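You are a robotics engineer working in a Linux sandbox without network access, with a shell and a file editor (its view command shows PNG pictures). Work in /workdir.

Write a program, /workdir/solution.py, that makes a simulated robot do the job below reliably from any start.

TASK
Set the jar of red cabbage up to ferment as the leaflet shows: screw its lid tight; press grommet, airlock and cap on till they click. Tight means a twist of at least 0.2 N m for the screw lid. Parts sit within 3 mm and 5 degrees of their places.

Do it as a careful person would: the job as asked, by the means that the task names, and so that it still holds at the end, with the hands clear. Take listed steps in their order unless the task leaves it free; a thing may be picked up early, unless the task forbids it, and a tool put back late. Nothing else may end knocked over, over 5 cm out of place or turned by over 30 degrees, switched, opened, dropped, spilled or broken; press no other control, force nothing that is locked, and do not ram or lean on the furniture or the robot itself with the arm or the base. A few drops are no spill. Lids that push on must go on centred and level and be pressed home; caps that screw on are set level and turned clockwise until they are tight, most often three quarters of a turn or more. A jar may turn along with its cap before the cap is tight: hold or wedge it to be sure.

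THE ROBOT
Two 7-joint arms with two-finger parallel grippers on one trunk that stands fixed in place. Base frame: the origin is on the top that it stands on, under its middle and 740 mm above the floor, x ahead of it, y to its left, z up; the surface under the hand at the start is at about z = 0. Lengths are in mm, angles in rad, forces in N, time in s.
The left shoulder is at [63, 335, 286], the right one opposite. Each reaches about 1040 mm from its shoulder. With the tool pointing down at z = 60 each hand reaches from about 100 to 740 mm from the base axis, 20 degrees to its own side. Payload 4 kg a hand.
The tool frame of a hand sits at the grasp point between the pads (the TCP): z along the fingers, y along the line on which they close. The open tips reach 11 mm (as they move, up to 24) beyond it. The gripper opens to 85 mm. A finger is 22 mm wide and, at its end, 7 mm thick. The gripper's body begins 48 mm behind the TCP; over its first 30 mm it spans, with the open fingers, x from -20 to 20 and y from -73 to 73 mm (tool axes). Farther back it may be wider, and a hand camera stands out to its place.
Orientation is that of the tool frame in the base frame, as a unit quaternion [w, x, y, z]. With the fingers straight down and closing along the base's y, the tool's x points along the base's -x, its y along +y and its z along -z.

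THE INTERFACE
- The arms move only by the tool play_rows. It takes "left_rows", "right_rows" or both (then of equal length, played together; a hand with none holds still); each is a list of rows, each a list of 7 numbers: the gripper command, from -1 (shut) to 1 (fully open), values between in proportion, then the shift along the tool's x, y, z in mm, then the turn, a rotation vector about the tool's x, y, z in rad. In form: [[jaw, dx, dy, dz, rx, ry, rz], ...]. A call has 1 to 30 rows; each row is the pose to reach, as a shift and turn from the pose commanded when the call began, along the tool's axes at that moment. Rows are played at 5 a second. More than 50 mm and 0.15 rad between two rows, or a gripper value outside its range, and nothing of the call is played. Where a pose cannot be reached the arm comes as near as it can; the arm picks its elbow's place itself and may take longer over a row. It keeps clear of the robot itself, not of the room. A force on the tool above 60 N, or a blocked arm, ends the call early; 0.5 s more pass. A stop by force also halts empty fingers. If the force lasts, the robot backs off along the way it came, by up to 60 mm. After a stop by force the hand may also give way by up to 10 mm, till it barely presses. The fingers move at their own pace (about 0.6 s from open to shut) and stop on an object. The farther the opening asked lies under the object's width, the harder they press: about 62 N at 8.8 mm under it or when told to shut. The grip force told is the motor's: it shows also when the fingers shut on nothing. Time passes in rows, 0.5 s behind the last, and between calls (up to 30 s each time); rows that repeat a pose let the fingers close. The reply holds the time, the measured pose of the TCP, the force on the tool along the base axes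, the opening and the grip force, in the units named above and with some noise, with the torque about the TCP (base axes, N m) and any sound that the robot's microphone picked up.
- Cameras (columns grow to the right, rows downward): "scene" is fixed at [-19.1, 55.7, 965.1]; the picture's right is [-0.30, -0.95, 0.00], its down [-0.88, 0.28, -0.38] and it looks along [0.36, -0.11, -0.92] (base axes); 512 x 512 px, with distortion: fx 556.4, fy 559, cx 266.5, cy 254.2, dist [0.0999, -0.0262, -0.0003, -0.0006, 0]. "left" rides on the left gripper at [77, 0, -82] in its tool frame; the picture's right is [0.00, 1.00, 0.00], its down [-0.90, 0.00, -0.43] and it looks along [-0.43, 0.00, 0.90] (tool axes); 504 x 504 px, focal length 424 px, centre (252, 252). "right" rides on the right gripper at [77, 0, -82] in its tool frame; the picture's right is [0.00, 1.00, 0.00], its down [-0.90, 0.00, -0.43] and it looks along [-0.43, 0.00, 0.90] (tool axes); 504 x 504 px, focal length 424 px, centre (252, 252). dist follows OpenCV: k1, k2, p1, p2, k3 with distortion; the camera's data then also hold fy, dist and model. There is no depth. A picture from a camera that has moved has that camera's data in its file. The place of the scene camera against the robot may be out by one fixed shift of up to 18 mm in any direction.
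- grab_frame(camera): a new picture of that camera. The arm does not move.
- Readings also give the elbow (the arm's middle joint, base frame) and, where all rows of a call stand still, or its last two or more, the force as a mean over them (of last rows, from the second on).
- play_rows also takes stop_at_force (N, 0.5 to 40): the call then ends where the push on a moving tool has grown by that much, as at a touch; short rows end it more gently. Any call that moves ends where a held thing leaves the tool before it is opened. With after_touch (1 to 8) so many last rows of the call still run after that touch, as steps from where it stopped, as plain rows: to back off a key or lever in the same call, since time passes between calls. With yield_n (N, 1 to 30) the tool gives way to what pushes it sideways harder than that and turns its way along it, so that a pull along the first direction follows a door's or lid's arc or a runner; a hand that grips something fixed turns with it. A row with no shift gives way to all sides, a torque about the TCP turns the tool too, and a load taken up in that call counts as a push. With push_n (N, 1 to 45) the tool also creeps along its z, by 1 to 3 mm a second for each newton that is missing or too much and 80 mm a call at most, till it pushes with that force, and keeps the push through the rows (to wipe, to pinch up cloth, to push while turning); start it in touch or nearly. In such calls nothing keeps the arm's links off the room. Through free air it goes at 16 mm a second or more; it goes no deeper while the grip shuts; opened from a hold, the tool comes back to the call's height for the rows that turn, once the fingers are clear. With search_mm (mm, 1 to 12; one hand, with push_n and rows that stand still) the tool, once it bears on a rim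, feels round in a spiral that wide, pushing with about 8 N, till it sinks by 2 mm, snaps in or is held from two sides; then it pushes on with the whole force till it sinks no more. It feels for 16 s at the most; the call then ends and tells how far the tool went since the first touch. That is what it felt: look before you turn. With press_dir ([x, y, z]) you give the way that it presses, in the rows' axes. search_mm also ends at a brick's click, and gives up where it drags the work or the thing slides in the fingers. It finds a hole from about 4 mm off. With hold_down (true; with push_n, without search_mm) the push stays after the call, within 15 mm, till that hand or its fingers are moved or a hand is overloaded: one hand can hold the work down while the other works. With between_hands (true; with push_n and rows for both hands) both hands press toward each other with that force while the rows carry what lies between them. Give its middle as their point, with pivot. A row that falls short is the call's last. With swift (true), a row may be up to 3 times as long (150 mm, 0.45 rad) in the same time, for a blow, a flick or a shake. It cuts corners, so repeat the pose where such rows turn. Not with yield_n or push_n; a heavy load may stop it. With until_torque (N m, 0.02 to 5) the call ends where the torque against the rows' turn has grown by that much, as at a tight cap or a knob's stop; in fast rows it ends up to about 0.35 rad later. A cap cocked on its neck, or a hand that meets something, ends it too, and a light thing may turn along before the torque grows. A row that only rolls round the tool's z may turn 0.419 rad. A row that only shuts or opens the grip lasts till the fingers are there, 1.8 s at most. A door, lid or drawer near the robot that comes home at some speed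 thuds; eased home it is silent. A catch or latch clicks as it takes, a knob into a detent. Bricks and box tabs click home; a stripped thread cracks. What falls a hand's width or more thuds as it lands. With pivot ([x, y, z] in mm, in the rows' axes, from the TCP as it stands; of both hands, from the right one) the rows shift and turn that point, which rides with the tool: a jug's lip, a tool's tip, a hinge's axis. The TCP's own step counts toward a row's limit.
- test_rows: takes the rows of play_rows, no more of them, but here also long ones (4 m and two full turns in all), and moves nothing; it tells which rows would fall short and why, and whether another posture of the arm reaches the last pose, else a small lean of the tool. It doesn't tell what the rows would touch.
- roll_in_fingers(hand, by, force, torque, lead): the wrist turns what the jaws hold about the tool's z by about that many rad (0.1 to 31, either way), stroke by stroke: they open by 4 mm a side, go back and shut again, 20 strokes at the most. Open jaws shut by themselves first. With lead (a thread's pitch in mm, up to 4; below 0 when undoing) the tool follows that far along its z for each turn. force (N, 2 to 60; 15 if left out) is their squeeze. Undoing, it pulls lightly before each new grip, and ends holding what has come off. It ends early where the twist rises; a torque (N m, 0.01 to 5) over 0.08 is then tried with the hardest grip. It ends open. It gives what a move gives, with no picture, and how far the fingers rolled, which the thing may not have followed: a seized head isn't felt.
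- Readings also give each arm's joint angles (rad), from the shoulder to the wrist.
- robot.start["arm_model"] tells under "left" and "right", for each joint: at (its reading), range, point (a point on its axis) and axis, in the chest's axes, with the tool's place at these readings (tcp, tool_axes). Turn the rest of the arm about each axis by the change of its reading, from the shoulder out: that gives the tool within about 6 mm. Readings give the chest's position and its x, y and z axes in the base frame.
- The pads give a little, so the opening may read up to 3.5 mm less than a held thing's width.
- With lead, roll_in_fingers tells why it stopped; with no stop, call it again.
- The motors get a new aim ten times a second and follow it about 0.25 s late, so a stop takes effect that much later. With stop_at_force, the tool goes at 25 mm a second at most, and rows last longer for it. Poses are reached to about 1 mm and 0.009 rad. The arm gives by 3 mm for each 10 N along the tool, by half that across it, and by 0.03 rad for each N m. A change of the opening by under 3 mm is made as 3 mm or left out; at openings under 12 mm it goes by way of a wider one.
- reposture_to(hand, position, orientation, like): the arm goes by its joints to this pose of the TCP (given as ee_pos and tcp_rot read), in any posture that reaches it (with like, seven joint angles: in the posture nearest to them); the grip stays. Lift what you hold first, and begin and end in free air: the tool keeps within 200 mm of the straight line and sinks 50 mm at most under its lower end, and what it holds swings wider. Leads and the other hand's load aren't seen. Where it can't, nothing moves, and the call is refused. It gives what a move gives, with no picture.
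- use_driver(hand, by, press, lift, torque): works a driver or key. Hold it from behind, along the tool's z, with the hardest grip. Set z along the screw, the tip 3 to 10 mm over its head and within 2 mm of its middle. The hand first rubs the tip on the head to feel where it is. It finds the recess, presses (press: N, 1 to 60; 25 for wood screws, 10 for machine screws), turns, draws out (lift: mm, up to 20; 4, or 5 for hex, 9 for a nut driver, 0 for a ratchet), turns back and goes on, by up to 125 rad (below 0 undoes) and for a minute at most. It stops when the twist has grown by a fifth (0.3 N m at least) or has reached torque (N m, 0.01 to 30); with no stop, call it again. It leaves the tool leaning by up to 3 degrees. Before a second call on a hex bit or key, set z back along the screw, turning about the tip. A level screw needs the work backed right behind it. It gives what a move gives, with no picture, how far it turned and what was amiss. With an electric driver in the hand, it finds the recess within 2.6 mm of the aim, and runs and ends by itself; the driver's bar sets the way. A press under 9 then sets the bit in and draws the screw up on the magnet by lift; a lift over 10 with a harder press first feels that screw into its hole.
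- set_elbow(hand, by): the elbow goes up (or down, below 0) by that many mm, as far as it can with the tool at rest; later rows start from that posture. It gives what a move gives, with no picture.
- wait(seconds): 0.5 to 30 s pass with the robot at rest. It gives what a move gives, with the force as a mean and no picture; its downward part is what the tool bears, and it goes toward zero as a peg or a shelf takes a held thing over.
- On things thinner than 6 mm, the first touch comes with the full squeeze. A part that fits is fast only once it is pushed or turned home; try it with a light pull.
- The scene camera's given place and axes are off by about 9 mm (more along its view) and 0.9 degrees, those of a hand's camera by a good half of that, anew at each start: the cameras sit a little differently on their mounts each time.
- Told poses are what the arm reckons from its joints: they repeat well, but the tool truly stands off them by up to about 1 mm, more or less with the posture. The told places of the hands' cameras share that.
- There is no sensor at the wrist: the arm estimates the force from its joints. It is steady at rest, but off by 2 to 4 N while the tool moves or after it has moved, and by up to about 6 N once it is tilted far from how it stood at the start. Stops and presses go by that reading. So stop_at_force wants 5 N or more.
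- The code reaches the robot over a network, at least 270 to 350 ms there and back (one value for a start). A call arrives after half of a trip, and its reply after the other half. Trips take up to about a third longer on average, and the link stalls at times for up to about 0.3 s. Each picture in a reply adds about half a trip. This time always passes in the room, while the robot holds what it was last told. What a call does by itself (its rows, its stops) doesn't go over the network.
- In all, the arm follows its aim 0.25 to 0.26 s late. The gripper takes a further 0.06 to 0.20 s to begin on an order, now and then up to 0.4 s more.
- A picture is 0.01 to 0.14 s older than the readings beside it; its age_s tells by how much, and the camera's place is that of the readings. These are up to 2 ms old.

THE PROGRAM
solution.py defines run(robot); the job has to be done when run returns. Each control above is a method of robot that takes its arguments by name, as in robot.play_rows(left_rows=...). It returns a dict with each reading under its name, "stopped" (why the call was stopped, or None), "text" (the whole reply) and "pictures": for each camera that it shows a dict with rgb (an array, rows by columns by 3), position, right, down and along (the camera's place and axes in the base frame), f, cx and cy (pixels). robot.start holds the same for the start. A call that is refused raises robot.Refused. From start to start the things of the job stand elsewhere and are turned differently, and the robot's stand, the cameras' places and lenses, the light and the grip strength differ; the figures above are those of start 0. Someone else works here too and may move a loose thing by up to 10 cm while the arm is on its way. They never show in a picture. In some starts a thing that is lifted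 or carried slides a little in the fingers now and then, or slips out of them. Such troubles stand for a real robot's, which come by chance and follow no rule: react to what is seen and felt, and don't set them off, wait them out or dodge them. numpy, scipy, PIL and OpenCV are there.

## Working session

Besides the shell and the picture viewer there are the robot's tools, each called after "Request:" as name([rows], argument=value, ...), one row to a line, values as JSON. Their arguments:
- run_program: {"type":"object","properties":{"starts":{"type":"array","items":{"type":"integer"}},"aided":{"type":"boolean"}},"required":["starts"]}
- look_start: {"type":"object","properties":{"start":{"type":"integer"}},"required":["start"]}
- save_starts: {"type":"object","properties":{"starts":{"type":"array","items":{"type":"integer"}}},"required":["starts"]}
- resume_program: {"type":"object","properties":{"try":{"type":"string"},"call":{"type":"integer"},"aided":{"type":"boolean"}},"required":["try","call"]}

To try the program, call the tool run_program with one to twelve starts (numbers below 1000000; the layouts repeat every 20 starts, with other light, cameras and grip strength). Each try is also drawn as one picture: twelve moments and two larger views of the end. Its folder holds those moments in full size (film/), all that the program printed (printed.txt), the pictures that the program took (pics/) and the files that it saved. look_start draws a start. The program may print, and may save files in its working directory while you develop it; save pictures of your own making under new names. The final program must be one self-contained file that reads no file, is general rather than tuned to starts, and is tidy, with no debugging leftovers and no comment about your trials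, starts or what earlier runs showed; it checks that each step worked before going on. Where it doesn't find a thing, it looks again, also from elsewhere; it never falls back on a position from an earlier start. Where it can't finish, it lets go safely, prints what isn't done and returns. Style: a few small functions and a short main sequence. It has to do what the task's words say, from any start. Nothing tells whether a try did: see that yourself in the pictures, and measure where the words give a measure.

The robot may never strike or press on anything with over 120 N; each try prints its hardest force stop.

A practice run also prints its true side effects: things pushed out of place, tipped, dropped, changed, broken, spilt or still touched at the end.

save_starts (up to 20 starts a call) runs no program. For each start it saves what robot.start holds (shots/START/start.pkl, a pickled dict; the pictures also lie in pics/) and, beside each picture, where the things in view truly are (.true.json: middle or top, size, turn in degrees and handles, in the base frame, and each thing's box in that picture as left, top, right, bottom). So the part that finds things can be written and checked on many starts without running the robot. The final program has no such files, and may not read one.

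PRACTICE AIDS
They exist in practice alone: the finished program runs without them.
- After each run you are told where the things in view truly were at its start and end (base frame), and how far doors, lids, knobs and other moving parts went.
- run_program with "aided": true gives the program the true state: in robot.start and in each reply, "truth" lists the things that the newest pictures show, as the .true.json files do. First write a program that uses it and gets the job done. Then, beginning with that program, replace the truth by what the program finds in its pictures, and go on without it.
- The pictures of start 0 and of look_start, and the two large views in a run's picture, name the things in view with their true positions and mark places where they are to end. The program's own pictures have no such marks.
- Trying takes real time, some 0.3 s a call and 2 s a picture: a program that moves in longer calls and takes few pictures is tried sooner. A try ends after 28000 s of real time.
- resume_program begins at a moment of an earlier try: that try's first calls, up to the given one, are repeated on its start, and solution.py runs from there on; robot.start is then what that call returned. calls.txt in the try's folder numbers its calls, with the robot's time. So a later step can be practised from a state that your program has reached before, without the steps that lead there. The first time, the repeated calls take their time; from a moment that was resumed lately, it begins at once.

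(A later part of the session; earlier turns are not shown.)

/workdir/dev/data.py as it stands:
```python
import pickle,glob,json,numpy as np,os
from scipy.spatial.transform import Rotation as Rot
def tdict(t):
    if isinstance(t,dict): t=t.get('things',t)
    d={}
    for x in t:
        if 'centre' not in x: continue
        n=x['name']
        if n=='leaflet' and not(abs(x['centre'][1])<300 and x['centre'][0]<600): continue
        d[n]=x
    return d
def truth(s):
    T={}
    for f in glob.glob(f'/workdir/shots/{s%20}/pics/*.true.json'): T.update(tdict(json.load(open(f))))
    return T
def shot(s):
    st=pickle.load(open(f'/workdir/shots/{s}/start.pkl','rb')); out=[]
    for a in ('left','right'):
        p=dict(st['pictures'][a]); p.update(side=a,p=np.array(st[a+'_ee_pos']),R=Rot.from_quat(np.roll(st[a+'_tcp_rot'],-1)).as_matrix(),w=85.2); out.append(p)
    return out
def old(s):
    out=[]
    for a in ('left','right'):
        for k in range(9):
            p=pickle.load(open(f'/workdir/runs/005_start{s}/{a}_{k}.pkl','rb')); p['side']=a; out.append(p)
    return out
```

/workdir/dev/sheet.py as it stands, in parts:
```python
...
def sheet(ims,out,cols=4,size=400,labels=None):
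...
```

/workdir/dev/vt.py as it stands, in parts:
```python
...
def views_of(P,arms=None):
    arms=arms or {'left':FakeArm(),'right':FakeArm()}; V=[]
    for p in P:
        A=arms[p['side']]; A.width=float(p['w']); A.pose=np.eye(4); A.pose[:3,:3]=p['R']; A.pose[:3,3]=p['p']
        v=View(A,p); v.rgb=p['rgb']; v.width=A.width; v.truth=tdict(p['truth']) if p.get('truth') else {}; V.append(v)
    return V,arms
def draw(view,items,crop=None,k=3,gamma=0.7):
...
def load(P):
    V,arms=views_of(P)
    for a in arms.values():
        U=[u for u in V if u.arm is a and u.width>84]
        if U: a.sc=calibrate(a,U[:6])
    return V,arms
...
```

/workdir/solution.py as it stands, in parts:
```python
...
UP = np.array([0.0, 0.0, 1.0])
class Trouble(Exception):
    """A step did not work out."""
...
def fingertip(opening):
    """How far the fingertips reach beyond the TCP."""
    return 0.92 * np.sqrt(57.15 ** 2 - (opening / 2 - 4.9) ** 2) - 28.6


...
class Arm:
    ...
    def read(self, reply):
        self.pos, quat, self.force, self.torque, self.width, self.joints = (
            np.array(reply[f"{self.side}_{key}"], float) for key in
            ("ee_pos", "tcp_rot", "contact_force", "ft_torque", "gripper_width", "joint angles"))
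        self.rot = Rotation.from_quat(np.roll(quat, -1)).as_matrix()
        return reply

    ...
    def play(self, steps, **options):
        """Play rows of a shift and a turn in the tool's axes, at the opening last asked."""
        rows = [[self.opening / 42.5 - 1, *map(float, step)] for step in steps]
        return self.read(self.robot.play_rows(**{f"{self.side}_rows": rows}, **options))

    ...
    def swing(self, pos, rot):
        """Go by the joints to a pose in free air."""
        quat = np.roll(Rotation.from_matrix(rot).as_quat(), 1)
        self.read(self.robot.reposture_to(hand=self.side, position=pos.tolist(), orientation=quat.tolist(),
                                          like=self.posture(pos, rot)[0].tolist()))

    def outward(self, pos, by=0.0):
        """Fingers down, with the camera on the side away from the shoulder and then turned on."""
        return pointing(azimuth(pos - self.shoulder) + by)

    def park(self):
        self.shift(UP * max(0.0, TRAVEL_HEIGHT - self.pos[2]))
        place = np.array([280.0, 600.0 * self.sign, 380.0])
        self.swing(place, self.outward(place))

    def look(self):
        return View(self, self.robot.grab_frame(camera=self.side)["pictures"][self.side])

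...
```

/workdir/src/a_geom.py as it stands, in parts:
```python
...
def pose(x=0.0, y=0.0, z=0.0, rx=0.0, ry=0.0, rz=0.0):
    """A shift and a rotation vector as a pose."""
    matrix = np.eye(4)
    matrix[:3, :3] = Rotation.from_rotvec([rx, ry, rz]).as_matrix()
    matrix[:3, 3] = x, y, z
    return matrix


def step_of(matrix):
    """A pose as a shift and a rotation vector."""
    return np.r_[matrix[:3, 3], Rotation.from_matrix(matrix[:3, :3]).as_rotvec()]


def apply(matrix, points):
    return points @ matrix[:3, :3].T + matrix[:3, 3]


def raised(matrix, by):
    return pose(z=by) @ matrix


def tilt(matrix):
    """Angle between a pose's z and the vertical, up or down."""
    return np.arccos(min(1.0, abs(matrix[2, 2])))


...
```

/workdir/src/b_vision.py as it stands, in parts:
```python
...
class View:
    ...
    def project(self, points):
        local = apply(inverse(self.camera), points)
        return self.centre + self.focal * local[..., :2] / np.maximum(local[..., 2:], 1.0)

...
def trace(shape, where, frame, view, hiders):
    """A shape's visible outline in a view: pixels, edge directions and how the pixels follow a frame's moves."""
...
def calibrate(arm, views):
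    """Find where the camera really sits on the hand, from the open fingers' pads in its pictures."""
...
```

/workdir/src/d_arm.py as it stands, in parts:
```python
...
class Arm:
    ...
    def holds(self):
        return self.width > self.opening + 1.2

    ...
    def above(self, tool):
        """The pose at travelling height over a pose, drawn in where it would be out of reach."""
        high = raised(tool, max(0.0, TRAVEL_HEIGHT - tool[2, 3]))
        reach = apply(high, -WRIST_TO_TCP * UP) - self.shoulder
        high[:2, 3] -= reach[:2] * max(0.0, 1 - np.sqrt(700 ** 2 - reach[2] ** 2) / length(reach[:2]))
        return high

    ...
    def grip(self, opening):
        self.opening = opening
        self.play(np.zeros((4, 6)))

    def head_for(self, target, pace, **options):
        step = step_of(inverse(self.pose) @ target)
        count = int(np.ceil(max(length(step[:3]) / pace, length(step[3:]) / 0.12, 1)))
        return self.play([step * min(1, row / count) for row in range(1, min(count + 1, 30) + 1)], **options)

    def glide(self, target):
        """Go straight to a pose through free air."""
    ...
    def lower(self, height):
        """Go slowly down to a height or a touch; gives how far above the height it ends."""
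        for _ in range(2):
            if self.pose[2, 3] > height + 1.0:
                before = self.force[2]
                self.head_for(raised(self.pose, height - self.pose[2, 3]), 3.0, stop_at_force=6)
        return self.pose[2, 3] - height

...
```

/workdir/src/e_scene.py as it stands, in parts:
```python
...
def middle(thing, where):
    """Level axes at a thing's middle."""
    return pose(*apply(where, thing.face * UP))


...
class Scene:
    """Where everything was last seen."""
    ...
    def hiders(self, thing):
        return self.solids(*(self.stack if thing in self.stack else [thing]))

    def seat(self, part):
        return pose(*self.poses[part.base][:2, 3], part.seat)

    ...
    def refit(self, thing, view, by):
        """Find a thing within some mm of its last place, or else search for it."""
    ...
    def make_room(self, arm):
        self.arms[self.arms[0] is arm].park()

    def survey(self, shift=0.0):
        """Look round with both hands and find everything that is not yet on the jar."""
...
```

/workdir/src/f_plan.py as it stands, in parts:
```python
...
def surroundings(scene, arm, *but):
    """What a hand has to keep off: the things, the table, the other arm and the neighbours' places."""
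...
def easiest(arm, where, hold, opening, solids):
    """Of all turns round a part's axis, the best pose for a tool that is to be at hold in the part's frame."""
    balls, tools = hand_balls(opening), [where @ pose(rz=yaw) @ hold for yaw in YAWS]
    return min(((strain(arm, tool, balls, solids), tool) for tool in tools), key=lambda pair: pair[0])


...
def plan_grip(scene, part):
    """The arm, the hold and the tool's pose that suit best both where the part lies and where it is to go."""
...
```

```bash
cd /workdir && cat > src/g_steps.py <<'EOF'

# ---------------------------------------------------------------- the steps

def top_of(part):
    return max(high for _, _, high in part.shape.cylinders)


def take(scene, part):
    """Pick a part up, looking twice on the way down; gives the arm that holds it."""
    arm, hold, tool = plan_grip(scene, part)
    on_part = inverse(scene.poses[part]) @ tool
    scene.make_room(arm)
    arm.swing(arm.above(tool))
    arm.opening = part.width + 14
    for rise, doubt in ((LOOK_RISE, 6), (30, 2)):
        arm.glide(raised(tool, rise))
        scene.refit(part, arm.look(), doubt)
        tool = scene.poses[part] @ on_part
    arm.glide(raised(tool, 28))
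    if arm.lower(tool[2, 3]) > 2:
        raise Trouble("the fingers met something on the way down")
    arm.grip(part.width - part.squeeze)
    if not arm.holds() or abs(arm.width - part.width) > 4.5:
        arm.grip(part.width + 14)
        raise Trouble("the grip did not take")
    arm.load = inverse(hold)
    arm.glide(raised(tool, LOOK_RISE))
    return arm


def check_load(scene, arm, part):
    """Look at how a part sits in the fingers; gives the view."""
    view = arm.look()
    where, score = fit(part.shape, view.tool @ arm.load, view.tool @ pose(z=15), (2.5, 0.7, 2.5, 0.01, 0.06, 0.01), [view], [])
    if not arm.holds():
        raise Trouble("it slipped out of the fingers")
    if score > SEEN:
        arm.load = inverse(view.tool) @ where
    scene.poses[part] = view.tool @ arm.load
    return view


def aimed(tool, load, seat):
    """The tool's pose, turned no more than need be, that has its load upright on a seat."""
    tool = pose(0, 0, 0, *np.cross((tool @ load)[:3, 2], UP)) @ tool
    return pose(*(seat - tool @ load)[:3, 3]) @ tool


def set_on(scene, arm, part):
    """Carry a part over the jar, line it up by eye, lower it by feel and let go."""
    _, tool = easiest(arm, scene.seat(part), inverse(arm.load), part.width + 8,
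                      surroundings(scene, arm, part, *scene.stack))
    entry = max([140] + [other.seat + top_of(other) for other in scene.stack[1:]]) - part.seat
    radius = part.shape.cylinders[0][0]
    arm.swing(arm.above(tool))
    for rise, back, doubt in ((entry + 20 + 1.5 * radius, radius, 6), (entry + 12, 0, 2)):
        aside = back * tool[:2, 0] / length(tool[:2, 0]) * (tilt(tool) < 0.55)
        arm.glide(pose(*aside, rise) @ tool)
        view = check_load(scene, arm, part)
        if doubt > 2:
            scene.refit(part.base, view, doubt)
        tool = aimed(tool, arm.load, scene.seat(part))
    arm.glide(raised(tool, entry + 8))
    if arm.lower(tool[2, 3] - 3) - 3 > part.proud + 2:
        arm.play(np.zeros((3, 6)), push_n=9, search_mm=4, press_dir=(-arm.pose[2, :3]).tolist())
    gap = arm.pose[2, 3] - tool[2, 3]
    if gap > part.proud + 2:
        raise Trouble(f"it stuck {gap:.0f} mm too high")
    arm.grip(part.width + 8)
    arm.load, scene.poses[part] = None, scene.seat(part)
    scene.stack.append(part)
    arm.glide(raised(arm.pose, entry + 25))


def inspect(scene, arm, part):
    """Look at a part on the jar; gives how far it stands above its seat."""
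    arm.opening = 85
    arm.glide(raised(arm.pose, 20))
    where = raised(scene.poses[part], min(part.proud, 6) / 2)
    where, score = fit(part.shape, where, middle(part, where), (2, 2, 3, 0.03, 0.03, 0), [arm.look()], scene.hiders(part))
    if score < SEEN:
        raise Trouble("it is not to be seen on the jar")
    return where[2, 3] - part.seat


def come_over(scene, arm, part, yaw):
    """Bring the open hand straight over a part on the jar and look; gives the tool's pose there."""
    tool = arm.outward(scene.seat(part)[:3, 3] + (top_of(part) + 60) * UP, yaw)
    arm.swing(arm.above(tool))
    arm.opening = 85
    arm.glide(tool)
    where = scene.poses[part]
    where, score = fit(part.shape, where, middle(part, where), (3, 3, 3, 0.03, 0.03, 0), [arm.look()], scene.hiders(part))
    if score < SEEN:
        raise Trouble("it is not to be seen on the jar")
    tool[:2, 3] = apply(where, top_of(part) * UP)[:2]
    return tool


def yielding(arm, rest):
    """A shift in the tool's axes that gives way to a sideways force."""
    return arm.pose[:2, :3].T @ np.clip(0.2 * (arm.force - rest)[:2], -1, 1)


def press(scene, arm, part):
    """Push a part home with the fingertips."""
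    tool = come_over(scene, arm, part, 0.0)
    home = part.seat + top_of(part) + fingertip(part.press)
    arm.opening = part.press
    arm.glide(raised(tool, home + part.proud + 6 - tool[2, 3]))
    rest, clicks = arm.force, arm.clicks
    arm.lower(home - 3)
    for _ in range(16):
        if arm.clicks > clicks or arm.force[2] - rest[2] > 49:
            break
        step = np.r_[yielding(arm, rest) + 2.2 * UP, 0, 0, 0]
        arm.play([step / 2, step, step])
    gap = arm.pose[2, 3] - home
    arm.head_for(raised(arm.pose, 50), 8.0)
    if arm.clicks == clicks and abs(gap) > 1.5:
        raise Trouble("it did not click")


def screw(scene, arm, part):
    """Turn the lid clockwise, stroke by stroke, bearing down so that the jar stays put."""
    tool = come_over(scene, arm, part, 1.7)
    height = part.seat + part.pinches[0][1] + fingertip(part.width) - 2
    arm.opening = part.width + 16
    arm.glide(raised(tool, height + 25 - tool[2, 3]))
    arm.lower(height)
    for stroke in range(6):
        rest, turned_by = arm.force, 0.0
        arm.grip(part.width - 12)
        push = 38 if stroke else 12
        arm.play(np.zeros((8, 6)), push_n=push)
        for _ in range(8):
            before, give = arm.pose, yielding(arm, rest)
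            arm.play([np.r_[give * min(1, row / 4), 0, 0, 0.06 * row] for row in range(1, 19)], push_n=push, until_torque=0.4)
            turned_by += step_of(inverse(before) @ arm.pose)[5]
            twist = arm.torque[2]
            if twist > 0.5 or turned_by > 3:
                break
        arm.play([(0, 0, -0.4 * push * share, 0, 0, 0) for share in (0.25, 0.5, 0.75, 1)])
        arm.grip(part.width + 16)
        if twist > 0.5:
            return arm.glide(raised(arm.pose, 50))
        arm.play([(0, 0, 0, 0, 0, -turned_by * row / 12) for row in range(1, 13)][:9])
        arm.glide(raised(tool, height - tool[2, 3]))
    raise Trouble("it did not come tight")


def add(scene, part):
    """Put one part in its place, with new tries where a step fails."""
    for _ in range(4):
        arm = None
        try:
            if part not in scene.stack:
                arm = next((arm for arm in scene.arms if arm.load is not None), None) or take(scene, part)
                set_on(scene, arm, part)
            if part is LID:
                screw(scene, arm, part)
            elif part.press is not None:
                press(scene, arm, part)
            return inspect(scene, arm, part)
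        except Trouble as trouble:
            print(f"{part.name}: {trouble}")
            raise


def run(robot):
    scene = Scene(robot)
    scene.survey()
    for part in PARTS:
        add(scene, part)
    for arm in scene.arms:
        arm.park()
EOF
cat > dev/log.py <<'EOF'


# ================================================================ DEV ONLY
import pickle, time, traceback
np.set_printoptions(suppress=True, precision=1, linewidth=200)
_L = open('log.txt', 'w'); _PICS = []; _S = {'T': {}, 'n': 0, 'clock': 0, 'scene': None}
def _log(*a): print('%3d %5.0f' % (_S['n'], _S['clock']), *a, file=_L, flush=True)
_TN={'leaflet':'leaflet','drying rest':'drying rest','jar':'jar of red cabbage','press grid':'press grid','weight':'stoneware weight','sealing ring':'sealing ring','screw lid':'screw lid','grommet':'grommet','airlock cup':'airlock cup','float':'float','airlock cap':'airlock cap'}
_MID={'leaflet':(96.5,0,133),'drying rest':(-65,0,17),'jar':(0,0,70),'press grid':(0,0,15.5),'weight':(0,0,12.5),'sealing ring':(0,0,3.2),'screw lid':(0,0,22),'grommet':(0,0,9),'airlock cup':(0,0,35.5),'float':(0,0,17),'airlock cap':(0,0,7.5)}
_THINGS = (LEAFLET, JAR, REST) + PARTS
def _err(th, W):
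    t = _S['T'].get(_TN[th.name])
    return (apply(W, np.array(_MID[th.name], float)) - t['centre'], 'true', t['centre'], 'tilt', t['tilt']) if t else ('?',)
class _Robot:
    def __init__(s, r): s.r = r; s.start = r.start; s.Refused = r.Refused
    def __getattr__(s, name):
        f = getattr(s.r, name)
        def call(**k):
            _S['n'] += 1
            try: rep = f(**k)
            except s.r.Refused as e:
                _log('  REFUSED', name, str(e)[:200]); raise
            _S['clock'] = rep.get('clock', _S['clock'])
            if name == 'grab_frame':
                t = rep.get('truth') or []
                t = t.get('things', t) if isinstance(t, dict) else t
                _S['T'] = {x['name']: x for x in t if 'centre' in x and not (x['name'] == 'leaflet' and not (abs(x['centre'][1]) < 300 and x['centre'][0] < 600))}
                A = [a for a in _S['scene'].arms if a.side == k['camera']][0]
                p = dict(rep['pictures'][A.side]); p.update(side=A.side, p=A.pose[:3, 3], R=A.pose[:3, :3], w=float(A.width), truth=t, n=_S['n'], load=A.load,
                                                           poses={t.name: w.copy() for t, w in _S['scene'].poses.items()}, stack=[t.name for t in _S['scene'].stack])
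                _PICS.append(p)
            else:
                h = k.get('hand') or ('left' if 'left_rows' in k else 'right')
                o = {a: b for a, b in k.items() if a in ('push_n', 'stop_at_force', 'search_mm')}
                x = {a: b for a, b in rep.items() if not a.startswith(('left', 'right', 'chest')) and a not in ('text', 'clock', 'truth', 'pictures', 'stopped')}
                _log('   .', name[:4], h[0], np.array(rep[h + '_ee_pos']), 'F', np.array(rep[h + '_contact_force']), 'Tz', rep[h + '_ft_torque'][2], 'w', rep[h + '_gripper_width'],
                     'q', np.array(rep[h + '_joint angles'])[[2, 6]], o or '', x or '', (rep['stopped'] or '')[:90])
            return rep
        return call
_fit = fit
def fit(shape, where, frame, spread, views, hiders, rounds=12):
    r = _fit(shape, where, frame, spread, views, hiders, rounds)
    th = [t for t in _THINGS if t.shape is shape]
    if th and len(views) == 1 and rounds != 9:
        _log('fit', 'pic%d' % (len(_PICS) - 1), th[0].name, '%.2f' % r[1], 'moved', (r[0] - where)[:3, 3], 'tilt %.1f' % np.degrees(tilt(r[0])), 'err', *_err(th[0], r[0]))
        _PICS[-1].setdefault('fits', []).append((th[0].name, where, frame, spread, r[0], r[1]))
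    return r
def _wrap(name, owner=None):
    f = getattr(owner, name) if owner else globals()[name]
    def g(*a, **k):
        _log('>>', name, *[getattr(x, 'name', getattr(x, 'side', '')) for x in a])
        try: r = f(*a, **k)
        except Trouble as e:
            _log('!!', name, e); raise
        if isinstance(r, float): _log('<<', name, '%.1f' % r)
        return r
    if owner: setattr(owner, name, g)
    else: globals()[name] = g
for _n in ('take', 'set_on', 'screw', 'press', 'inspect', 'put_aside'):
    if _n in globals(): _wrap(_n)
_wrap('survey', Scene)
_search = Scene.search
def _s(self, th, views, *a):
    r = _search(self, th, views, *a); _log('search', th.name, r, apply(self.poses[th], np.array(_MID[th.name], float)) if r else ''); return r
Scene.search = _s
_init = Scene.__init__
def _i(self, robot): _init(self, robot); _S['scene'] = self
Scene.__init__ = _i
_run = run
def run(robot):
    try: _run(_Robot(robot))
    except Exception: _log(traceback.format_exc()); print(traceback.format_exc()[-600:])
    finally: pickle.dump(_PICS, open('pics.pkl', 'wb'))
EOF
cat > build.sh <<'EOF'
#!/bin/sh
# build.sh [dev]  -> solution.py
cd /workdir; cat src/[a-g]_*.py > solution.py
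[ "$1" = dev ] && cat dev/log.py >> solution.py
python -c "import ast;ast.parse(open('solution.py').read())" && wc -l solution.py
EOF
chmod +x build.sh; ./build.sh dev
```

```text
901 solution.py
```

Request:
run_program(starts=[1], aided=true)

```text
start 1: the program ran to its end; ended at 255 s after 98 calls; force stops 0; side effects: none; picture: runs/019_start1/film.png
truly, at the start (base frame, mm): jar of red cabbage middle [280.0, -29.0, 70.0], turned -88.0 degrees; press grid middle [355.0, -247.0, 16.0], turned -90.0 degrees; stoneware weight middle [181.0, -161.0, 13.0], turned -171.0 degrees; sealing ring middle [260.0, 100.0, 19.0], turned -90.0 degrees; float middle [182.0, 239.0, 17.0], turned 13.0 degrees; screw lid middle [226.0, -281.0, 22.0], turned 58.0 degrees; grommet middle [370.0, 73.0, 36.0], turned -90.0 degrees; airlock cup middle [247.0, 191.0, 18.0], turned 142.0 degrees; airlock cap middle [134.0, -26.0, 8.0], turned -89.0 degrees; leaflet middle [529.0, 80.0, 133.0], turned -90.0 degrees; drying rest middle [305.0, 100.0, 17.0], turned -90.0 degrees; leaflet middle [721.0, 130.0, 133.0], turned 90.0 degrees
truly, at the end (base frame, mm): jar of red cabbage middle [280.0, -29.0, 70.0], turned -88.0 degrees; press grid middle [282.0, -27.0, 121.0], turned -180.0 degrees; stoneware weight middle [282.0, -27.0, 122.0], turned -6.0 degrees; sealing ring middle [300.0, 107.0, 16.0], turned -91.0 degrees; float middle [182.0, 239.0, 17.0], turned 13.0 degrees; screw lid middle [226.0, -281.0, 22.0], turned 58.0 degrees; grommet middle [370.0, 73.0, 36.0], turned -90.0 degrees; airlock cup middle [247.0, 191.0, 18.0], turned 142.0 degrees; airlock cap middle [134.0, -26.0, 8.0], turned -89.0 degrees; drying rest middle [305.0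, 100.0, 17.0], turned -90.0 degrees; leaflet middle [529.0, 80.0, 133.0], turned -90.0 degrees
sealing ring: it slipped out of the fingers
all last):
  File "solution.py", line 899, in run
    try: _run(_Robot(robot))
         ~~~~^^^^^^^^^^^^^^^
  File "solution.py", line 826, in run
    add(scene, part)
    ~~~^^^^^^^^^^^^^
  File "solution.py", line 811, in add
    set_on(scene, arm, part)
    ~~~~~~^^^^^^^^^^^^^^^^^^
  File "solution.py", line 880, in g
    try: r = f(*a, **k)
             ~^^^^^^^^^
  File "solution.py", line 711, in set_on
    view = check_load(scene, arm, part)
  File "solution.py", line 688, in check_load
    raise Trouble("it slipped out of the fingers")
<run_path>.Trouble: it slipped out of the fingers
```

```bash
cd /workdir && wc -l src/*; grep -v Traceback runs/019_start1/log.txt | head -125 | cut -c1-190 | tail -n +18
```

```text
   89 src/a_geom.py
  212 src/b_vision.py
   90 src/c_things.py
  108 src/d_arm.py
   85 src/e_scene.py
   68 src/f_plan.py
  176 src/g_steps.py
  828 total
 28    80    . repo r [ 290.  -130.   339.7] F [ 2.2  1.3 -1.3] Tz 0.09 w 85.1 q [-0.3  2.6]   
 29    80 search leaflet True [532.2  79.  133. ]
 29    80 search jar True [280.6 -28.8  70. ]
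 29    80 search drying rest True [305.4 101.2  17. ]
 29    80 search press grid True [ 355.5 -247.    15.5]
 29    80 search weight True [ 181.3 -160.9   12.5]
 29    80 search sealing ring True [260.2 101.2  19.2]
 29    80 search screw lid True [ 225.8 -281.    22. ]
 29    80 search grommet True [370.2  74.1  36. ]
 29    80 search airlock cup True [247.9 192.3  18. ]
 29    80 search float True [181.6 240.3  17. ]
 29    80 search airlock cap True [134.3 -25.4   7.5]
 29    80 >> take  press grid
 30   118    . repo r [ 280.  -600.5  380.1] F [ 2.  -0.8  1. ] Tz -0.05 w 85.1 q [0.1 0. ]   
 31   124    . repo l [ 332.7 -202.3  339.9] F [ 0.6  1.4 -0.3] Tz -0.06 w 85.1 q [ 0.  -1.1]   
 32   127    . play l [ 356.1 -247.3  127.4] F [-0.1 -0.2 -2. ] Tz -0.15 w 25.5 q [ 0.  -1.1]   
 33   127 fit pic12 press grid 0.63 moved [-0.3  0.7  0. ] tilt 0.0 err [ 0.2  0.8 -0.5] true [355.0, -247.0, 16.0] tilt 0
 34   129    . play l [ 356.1 -246.5   66.6] F [-2.8  0.2 -0.9] Tz 0.0 w 25.5 q [ 0.  -1.1]   
 35   129 fit pic13 press grid 0.60 moved [ 0.  -0.1  0. ] tilt 0.0 err [ 0.3  0.7 -0.5] true [355.0, -247.0, 16.0] tilt 0
 36   131    . play l [ 354.9 -246.6   65.3] F [-2.2  0.  -0.8] Tz 0.05 w 25.5 q [ 0.  -1.1]   
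 37   134    . play l [ 355.1 -245.8   36.9] F [ 1.3  0.2 -1.3] Tz 0.0 w 25.5 q [ 0.  -1.1] {'stop_at_force': 6}  
 38   136    . play l [ 355.1 -245.8   37. ] F [ 1.3  0.1 -1.3] Tz 0.0 w 12.2 q [ 0.  -1.1]   
 39   137    . play l [ 355.4 -247.2  128. ] F [-1.   0.  -0.8] Tz -0.11 w 12.2 q [ 0.  -1.1]   
 40   138    . play l [ 355.2 -245.6  125.8] F [-0.4 -0.3 -0.6] Tz 0.03 w 12.2 q [ 0.  -1.1]   
 41   140    . play l [ 354.7 -246.8  127. ] F [-0.9  0.5 -1. ] Tz 0.05 w 12.2 q [ 0.  -1.1]   
 41   140 >> set_on  left press grid
 42   142    . play l [ 333.7 -204.2  340.6] F [ 0.1  2.1 -1.4] Tz -0.09 w 12.2 q [ 0.  -1.1]   
 43   148    . repo l [280.8 -28.4 340. ] F [ 1.1  1.6 -1.7] Tz -0.24 w 12.2 q [-0.   0.5]   
 44   150    . play l [280.2 -58.4 240.2] F [ 0.   2.3 -1.1] Tz 0.02 w 12.2 q [-0.1  0.5]   
 45   150 fit pic14 press grid 0.61 moved [ 0.   0.3 -0.1] tilt 0.6 err [ 0.7  1.5 -0.1] true [280.0, -58.0, 219.0] tilt 0
 45   150 fit pic14 jar 0.36 moved [-0.4  2.3  0. ] tilt 0.0 err [0.3 2.5 0. ] true [280.0, -29.0, 70.0] tilt 0
 46   152    . play l [280.9 -26.5 188.6] F [ 1.  -1.1 -1.9] Tz -0.06 w 12.2 q [-0.1  0.5]   
 47   153    . play l [279.7 -28.3 190.1] F [ 1.4 -1.1 -1.5] Tz -0.07 w 12.2 q [-0.1  0.5]   
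 48   154    . play l [280.5 -27.  188.8] F [ 1.  -1.  -1.2] Tz -0.08 w 12.2 q [-0.1  0.5]   
 49   154 fit pic15 press grid 0.62 moved [-0.1 -0.1  0.3] tilt 0.0 err [-0.1  1.   1.1] true [281.0, -27.0, 167.0] tilt 1
 50   156    . play l [280.5 -27.  184.5] F [ 0.9 -0.6 -0.1] Tz 0.13 w 12.2 q [-0.1  0.5]   
 51   160    . play l [280.8 -27.1 141.9] F [ 0.   1.1 -0.5] Tz 0.03 w 12.2 q [-0.   0.5] {'stop_at_force': 6} {'stopped in row 17 (left hand)': "the force on the tool changed by as much as 
 52   162    . play l [280.8 -27.1 141.9] F [-0.2  0.9 -0.7] Tz 0.03 w 12.2 q [-0.   0.5] {'stop_at_force': 6} {'stopped in row 3 (left hand)': "the force on the tool changed by as much as w
 53   164    . play l [280.8 -27.1 141.9] F [ 0.   0.9 -1.2] Tz 0.03 w 19.8 q [-0.   0.5]   
 54   165    . play l [280.7 -27.  202.1] F [-1.5  1.5 -0.9] Tz -0.23 w 19.8 q [-0.   0.5]   
 54   165 >> inspect  left press grid
 55   167    . play l [280.1 -26.8 221.9] F [-0.9  0.7 -1.1] Tz -0.18 w 85.1 q [-0.   0.5]   
 56   167 fit pic16 press grid 0.75 moved [0.5 0.6 0.4] tilt 0.4 err [-0.2  1.2 -0.1] true [281.0, -27.0, 121.0] tilt 0
 56   167 << inspect 0.4
 56   167 >> take  weight
 57   170    . play l [280.9 -26.7 340. ] F [-0.6  0.  -1.7] Tz -0.2 w 85.1 q [-0.1  0.5]   
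 58   172    . repo l [ 181.3 -160.9  339.5] F [ 1.1  0.2 -0.6] Tz -0.08 w 85.1 q [-0.   0.2]   
 59   174    . play l [ 181.3 -160.8  128.1] F [ 0.8  0.2 -1.3] Tz -0.09 w 38.4 q [-0.   0.2]   
 60   174 fit pic17 weight 0.74 moved [-0.2  0.6  0. ] tilt 0.0 err [ 0.1  0.8 -0.5] true [181.0, -161.0, 13.0] tilt 0
 61   176    . play l [ 181.  -160.4   68.2] F [-0.6 -0.1 -2.4] Tz -0.07 w 38.4 q [-0.   0.2]   
 62   176 fit pic18 weight 0.63 moved [-0.1 -0.3  0. ] tilt 0.0 err [ 0.   0.5 -0.5] true [181.0, -161.0, 13.0] tilt 0
 63   178    . play l [ 181.3 -160.2   66.1] F [ 0.5  0.4 -1.9] Tz -0.02 w 38.4 q [-0.   0.2]   
 64   181    . play l [ 181.2 -160.5   38.2] F [ 0.5  0.1 -0.9] Tz 0.12 w 38.4 q [-0.   0.2] {'stop_at_force': 6}  
 65   183    . play l [ 181.2 -160.    38.2] F [ 0.2 -0.5 -1. ] Tz 0.08 w 23.6 q [-0.   0.2]   
 66   185    . play l [ 180.7 -161.5  128.8] F [ 1.2  0.3 -2.4] Tz -0.19 w 23.6 q [-0.   0.2]   
 67   186    . play l [ 181.1 -160.4  127.6] F [ 1.4  0.1 -1.8] Tz -0.16 w 23.6 q [-0.   0.2]   
 67   186 >> set_on  left weight
 68   188    . play l [ 181.9 -159.9  340.4] F [-1.8  1.2 -1.9] Tz -0.25 w 23.6 q [-0.1  0.2]   
 69   190    . play l [ 181.2 -160.6  339.8] F [-1.4  0.9 -2.8] Tz -0.21 w 23.6 q [-0.1  0.2]   
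 70   198    . repo l [280.8 -26.5 340.1] F [-1.3 -0.1 -3.7] Tz -0.02 w 23.6 q [-0.  -2.3]   
 71   200    . play l [286.4   1.1 239.6] F [ 1.2  1.8 -1.3] Tz -0.06 w 23.6 q [ 0.  -2.3]   
 72   201    . play l [287.8  -0.3 240.2] F [ 1.1  2.1 -0.9] Tz -0.12 w 23.6 q [ 0.  -2.3]   
 73   201 fit pic19 weight 0.63 moved [-0.1  0.1 -0.1] tilt 1.3 err [0.4 0.4 0.7] true [288.0, 0.0, 214.0] tilt 0
 73   201 fit pic19 press grid 0.65 moved [1.2 0.1 0. ] tilt 0.0 err [ 0.5  0.6 -0.5] true [281.0, -27.0, 121.0] tilt 0
 74   203    . play l [281.1 -25.2 190.2] F [-0.8  0.  -0.6] Tz 0.01 w 23.6 q [-0.  -2.3]   
 75   203 fit pic20 weight 0.62 moved [ 0.1 -0.1 -0. ] tilt 0.0 err [0.4 0.8 0.5] true [281.0, -26.0, 164.0] tilt 1
 76   205    . play l [282.3 -26.2 185.9] F [-0.5 -0.8 -0.9] Tz -0.06 w 23.6 q [-0.  -2.3]   
 77   209    . play l [282.1 -26.7 147.4] F [-0.7  0.2  0.6] Tz -0.04 w 23.6 q [-0.  -2.3] {'stop_at_force': 6} {'stopped in row 15 (left hand)': "the force on the tool changed by as much as
 78   210    . play l [282.1 -26.7 147.4] F [-0.9  0.4  0.4] Tz -0.07 w 23.6 q [-0.  -2.3] {'stop_at_force': 6} {'stopped in row 3 (left hand)': "the force on the tool changed by as much as 
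 79   212    . play l [281.3 -26.6 147.2] F [-2.8 -0.1 -0.7] Tz -0.1 w 32.3 q [-0.  -2.3]   
 80   214    . play l [282.6 -26.3 203.3] F [ 1.1 -0.2 -2.9] Tz -0.28 w 32.7 q [ 0.  -2.3]   
 81   215    . play l [280.5 -26.7 202.8] F [ 2.  -0.2 -2.1] Tz -0.25 w 32.7 q [-0.  -2.3]   
 81   215 >> inspect  left weight
 82   216    . play l [280.8 -27.  223.4] F [ 0.1  0.2 -1.8] Tz -0.15 w 85.1 q [ 0.  -2.3]   
 83   216 fit pic21 weight 0.70 moved [1.5 2.4 3.8] tilt 0.8 err [1.  2.8 3.3] true [282.0, -27.0, 122.0] tilt 0
 83   216 << inspect 3.8
 83   216 >> take  sealing ring
 84   219    . play l [281.3 -26.9 340. ] F [ 0.3 -0.1 -2.4] Tz -0.12 w 85.1 q [ 0.  -2.3]   
 85   226    . repo l [279.6 599.8 379.8] F [-0.8 -1.  -1. ] Tz -0.07 w 85.1 q [0.1 0. ]   
 86   232    . repo r [224.4 101.2 339.9] F [ 2.5  1.1 -1. ] Tz 0.19 w 85.1 q [-0.1  0.3]   
 87   235    . play r [224.3 100.5 132.1] F [ 3.3  0.4 -0.1] Tz 0.14 w 19.4 q [-0.   0.3]   
 88   235 fit pic22 sealing ring 0.73 moved [ 0.4 -1.1  0. ] tilt 0.0 err [0.6 0.1 0.2] true [260.0, 100.0, 19.0] tilt 0
 89   237    . play r [224.4  99.8  71.6] F [ 1.7 -0.6  0.3] Tz 0.02 w 19.4 q [-0.   0.3]   
 90   237 fit pic23 sealing ring 0.71 moved [-0.  -0.1  0. ] tilt 0.0 err [ 0.6 -0.1  0.2] true [260.0, 100.0, 19.0] tilt 0
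 91   238    . play r [224.2 100.1  69.7] F [ 1.4  0.2 -0.5] Tz 0.11 w 19.4 q [-0.   0.3]   
 92   241    . play r [224.7 100.2  42. ] F [ 3.1  0.8 -0.7] Tz 0.15 w 19.4 q [-0.   0.3] {'stop_at_force': 6}  
 93   244    . play r [224.7 100.3  42.2] F [ 3.1  0.8 -0.6] Tz 0.17 w 5.7 q [-0.   0.3]   
 94   245    . play r [224.6  99.6 132.1] F [-0.6 -0.8 -0.6] Tz -0.03 w 0.0 q [-0.   0.3]  {'stopped in row 4 (right hand)': 'the held thing left the tool; the commanded pose is now the meas
 94   245 >> set_on  right sealing ring
 95   248    . play r [224.4  99.2 340.1] F [0.9 0.6 0.4] Tz 0.03 w 0.0 q [-0.1  0.3]   
 96   253    . repo r [281.6   9.7 340.2] F [ 2.8 -0.3 -0.9] Tz 0.0 w 0.0 q [ 0. -1.]   
 97   254    . play r [320.4   9.2 243.1] F [ 1.7 -1.1  0. ] Tz 0.23 w 0.0 q [ 0.  -0.9]   
 98   254 fit pic24 sealing ring 0.09 moved [2.5 0.6 0.8] tilt 0.0 err [  23.2 -132.4  205. ] true [300.0, 107.0, 16.0] tilt 8
 98   254 !! set_on it slipped out of the fingers
  File "solution.py", line 899, in run
    try: _run(_Robot(robot))
         ~~~~^^^^^^^^^^^^^^^
  File "solution.py", line 826, in run
    add(scene, part)
    ~~~^^^^^^^^^^^^^
  File "solution.py", line 811, in add
    set_on(scene, arm, part)
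    ~~~~~~^^^^^^^^^^^^^^^^^^
  File "solution.py", line 880, in g
    try: r = f(*a, **k)
             ~^^^^^^^^^
  File "solution.py", line 711, in set_on
    view = check_load(scene, arm, part)
```

```bash
cd /workdir && cat > dev/show.py <<'EOF'
"""show.py RUN pic[,pic..] [crop] : pictures with the fits drawn"""
exec(open('/workdir/dev/vt.py').read())
BY={t.name:t for t in (LEAFLET,JAR,REST)+PARTS}
def run_views(run):
    P=pickle.load(open(glob.glob(f'/workdir/runs/{run}*/pics.pkl')[0],'rb')); V,arms=views_of(P)
    for a in arms.values():
        U=[v for v in V[:12] if v.arm is a]
        if U: calibrate(a,U)
    for v,p in zip(V,P): v.p=p
    return V
if __name__=='__main__':
    V=run_views(sys.argv[1]); crop=float(sys.argv[3]) if len(sys.argv)>3 else None; ims=[]; idx=[int(i) for i in sys.argv[2].split(',')]
    for i in idx:
        v=V[i]; it=[(BY[f[0]].shape,f[4],[]) for f in v.p.get('fits',[])]
        ims.append(draw(v,it,crop,3) if it else v.rgb)
    n=len(ims); cols=min(n,3) if n!=4 else 2; sheet(ims,'/workdir/tmp/m.png',cols,{1:700,2:500,3:400}[cols],idx)
EOF
python dev/show.py 019 14,16,21,23 1.2; sed -n '92,96p' runs/019_start1/calls.txt | cut -c1-400
```

```text
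92 241.4 s play_rows
93 243.5 s play_rows
94 245.4 s play_rows
95 247.7 s play_rows
96 252.6 s reposture_to
```

View /workdir/tmp/m.png

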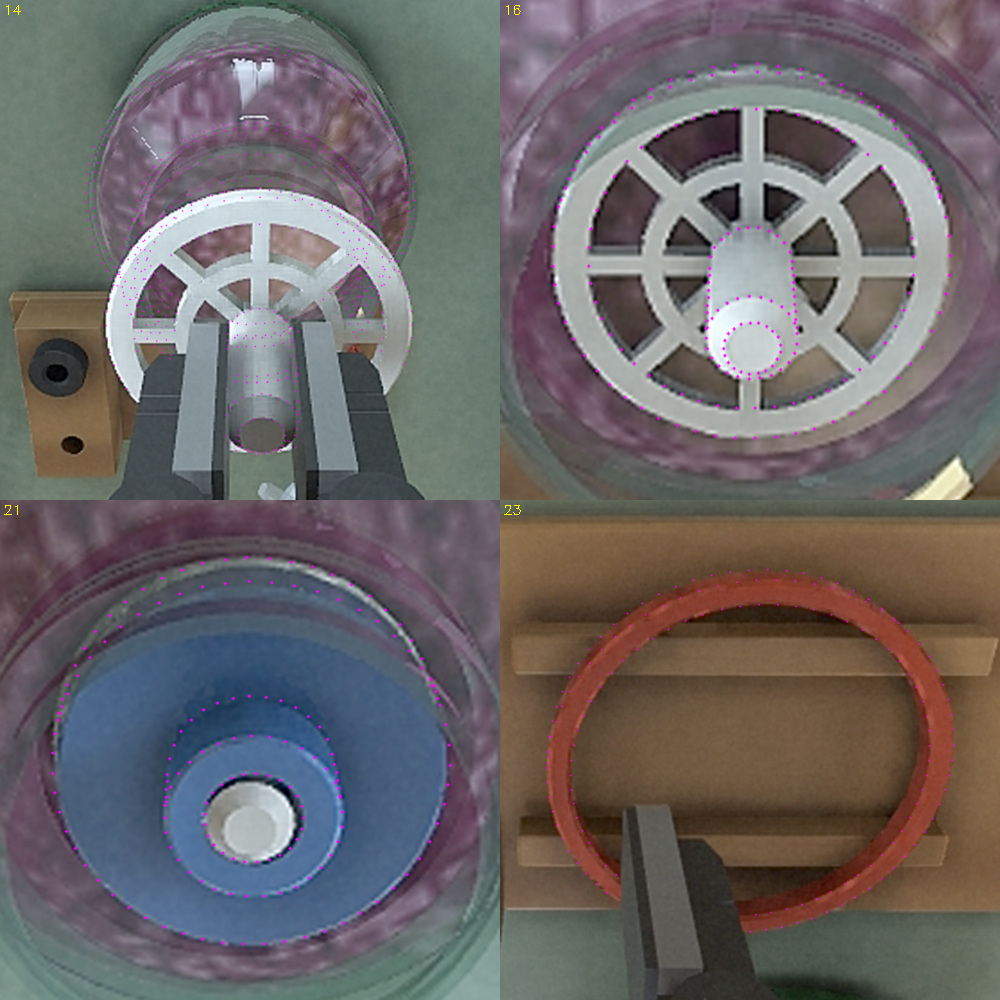

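```bash
cd /workdir && for r in 008 009; do sed -n '/^def run/,$p' runs/${r}_start0/solution.py | cut -c1-200; cut -c1-190 runs/${r}_start0/printed.txt | head -24; done; ls runs/009_start0
```

```text
def run(robot):
    sh={'last':dict(robot.start)}
    L=Arm(robot,'left',sh); R=Arm(robot,'right',sh)
    J=np.array([268,-102,70.]); g=np.array([186,112,17.0+tipz(73)])
    fine(L,g)
    for w in (76,72.5):
        rep=L.grip(w); say(L,'grip',rep)
    snap(L,'r0')
    L.move(g+[0,0,30]); snap(L,'r1'); T=tr(L,'ring')
    if T['sealing ring']['centre'][2]<30:
        fine(L,g); rep=L.grip(69); say(L,'grip',rep); L.move(g+[0,0,30]); snap(L,'r1'); T=tr(L,'ring')
    L.move([g[0],g[1],215])
    fine(L,np.array([J[0],J[1],g[2]+140])); snap(L,'r2'); tr(L,'ring')
    rep=lower(L,30,5,2); say(L,'down',rep); snap(L,'r3'); tr(L,'ring')
    rep=L.grip(85); say(L,'open',rep); L.move(L.p+[0,0,40]); snap(L,'r4'); tr(L,'ring','jar')
    Rv=down(-1.2,0.75); p=L.view(J+[0,0,65],175,Rv)
    L.move(L.p+[0,0,100])
    qswing(L,p+[0,0,100],Rv); L.move(p); snap(L,'r5')
grip p [186.  111.8  32.2] F [-0.3  1.9 -0.4] Tz 0.02 w 76.5 gf 0.1  
grip p [186.  111.8  32.2] F [-0.2  1.8 -0.5] Tz 0.01 w 72.9 gf 0.5  
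   true sealing ring [186.0, 113.0, 19.0] yaw -89.0 tilt 0 [16.0, 23.0]
move left [186.  112.   32.2] err [-0.7 -0.6 -4.8] None
move left [186.  112.   32.2] err [-0.5 -0.2 -4.4] None
move left [186.  112.   32.2] err [-0.5 -0.1 -3.8] None
grip p [186.9 111.5  37.3] F [ 3.2  6.9 42.6] Tz 0.01 w 72.9 gf 20.6  
move left [186.  112.   62.2] err [ 1.8 -0.2 15. ] stopped in row 1 (left hand): the held thing left the tool; the commanded pose is now the measured one
   true sealing ring [186.0, 112.0, 19.0] yaw -89.0 tilt 0 [16.0, 23.0]
   true sealing ring [186.0, 112.0, 19.0] yaw -89.0 tilt 0 [16.0, 23.0]
down p [ 267.8 -101.8  150.6] F [-0.9  1.5  0.1] Tz -0.09 w 69.3 gf 0.6 stopped in row 13 (left hand): the force on the tool changed by as muc 
   true sealing ring [186.0, 112.0, 19.0] yaw -89.0 tilt 0 [16.0, 23.0]
open p [ 267.9 -101.8  150.6] F [-0.7  1.6 -0.7] Tz -0.1 w 85.2 gf 0.1  
   true sealing ring [186.0, 112.0, 19.0] yaw -89.0 tilt 0 [16.0, 23.0]
   true jar of red cabbage [268.0, -102.0, 70.0] yaw -90.0 tilt 0 [0.0, 140.0]
def run(robot):
    sh={'last':dict(robot.start)}
    L=Arm(robot,'left',sh); R=Arm(robot,'right',sh)
    J=np.array([268,-102,70.]); off=np.array([-36,0,0]); g=np.array([186,112,19.0+tipz(5)])+off
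    L.move(L.p+[0,0,30]); L.grip(18)
    L.move(g+[0,0,20]);fine(L,g)
    rep=L.grip(0); say(L,'grip',rep)
    snap(L,'r0'); tr(L,'ring')
    L.move(g+[0,0,30]); snap(L,'r1'); T=tr(L,'ring')
    L.move([g[0],g[1],215])
    fine(L,np.array([J[0],J[1],g[2]+140])+off); snap(L,'r2'); tr(L,'ring')
    rep=lower(L,30,5,2); say(L,'down',rep); snap(L,'r3'); tr(L,'ring')
    rep=L.grip(14); say(L,'open',rep); L.move(L.p+[0,0,40]); L.grip(85); snap(L,'r4'); tr(L,'ring','jar')
    Rv=down(-1.2,0.75); p=L.view(J+[0,0,65],175,Rv)
    L.move(L.p+[0,0,100])
    qswing(L,p+[0,0,100],Rv); L.move(p); snap(L,'r5')
grip p [150.  111.7  41.7] F [ 0.5  2.7 -0.5] Tz 0.26 w 5.7 gf 59.5  
   true sealing ring [185.0, 111.0, 20.0] yaw -91.0 tilt 0 [16.0, 23.0]
   true sealing ring [185.0, 112.0, 52.0] yaw -91.0 tilt 0 [48.0, 55.0]
   true sealing ring [267.0, -102.0, 160.0] yaw -91.0 tilt 0 [157.0, 164.0]
down p [ 232.2 -101.9  164.1] F [0.4 3.3 0.8] Tz 0.11 w 5.7 gf 59.5 stopped in row 12 (left hand): the force on the tool changed by as muc 
   true sealing ring [267.0, -102.0, 142.0] yaw -91.0 tilt 0 [139.0, 146.0]
open p [ 232.2 -102.   164. ] F [ 0.4  3.  -0.3] Tz 0.04 w 14.1 gf 0.1  
   true sealing ring [267.0, -102.0, 137.0] yaw -91.0 tilt 0 [134.0, 141.0]
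   true jar of red cabbage [268.0, -102.0, 70.0] yaw -90.0 tilt 0 [0.0, 140.0]
calls.txt
film
film.png
pics
printed.txt
r0.pkl
r0.png
r1.pkl
r1.png
r2.pkl
r2.png
r3.pkl
r3.png
r4.pkl
r4.png
r5.pkl
r5.png
solution.py
```

```bash
cd /workdir && cat > tmp/u6.py <<'EOF'
exec(open('/workdir/dev/show.py').read().split("if __name__")[0])
V=run_views('019'); ims=[]
W=pose(280,-29,0)
for i in (14,16):
    v=V[i]; im=cv2.resize((255*(v.rgb/255)**0.7).astype(np.uint8),None,fx=2,fy=2,interpolation=cv2.INTER_CUBIC)
    px=trace(JAR.shape,W,W,v,[])[0]
    for q in px[px[:,0]>252]: cv2.circle(im,tuple(np.round((q+0.5)*2-0.5).astype(int)),1,(255,255,0),-1)
    c=v.project(np.array([280,-29,90.]))*2; h=330 if i==14 else 400
    ims.append(cv2.getRectSubPix(im,(2*h,2*h),(float(c[0]),float(c[1]))))
sheet(ims,'tmp/m.png',2,660)
EOF
python tmp/u6.py
```

```text
(no output)
```

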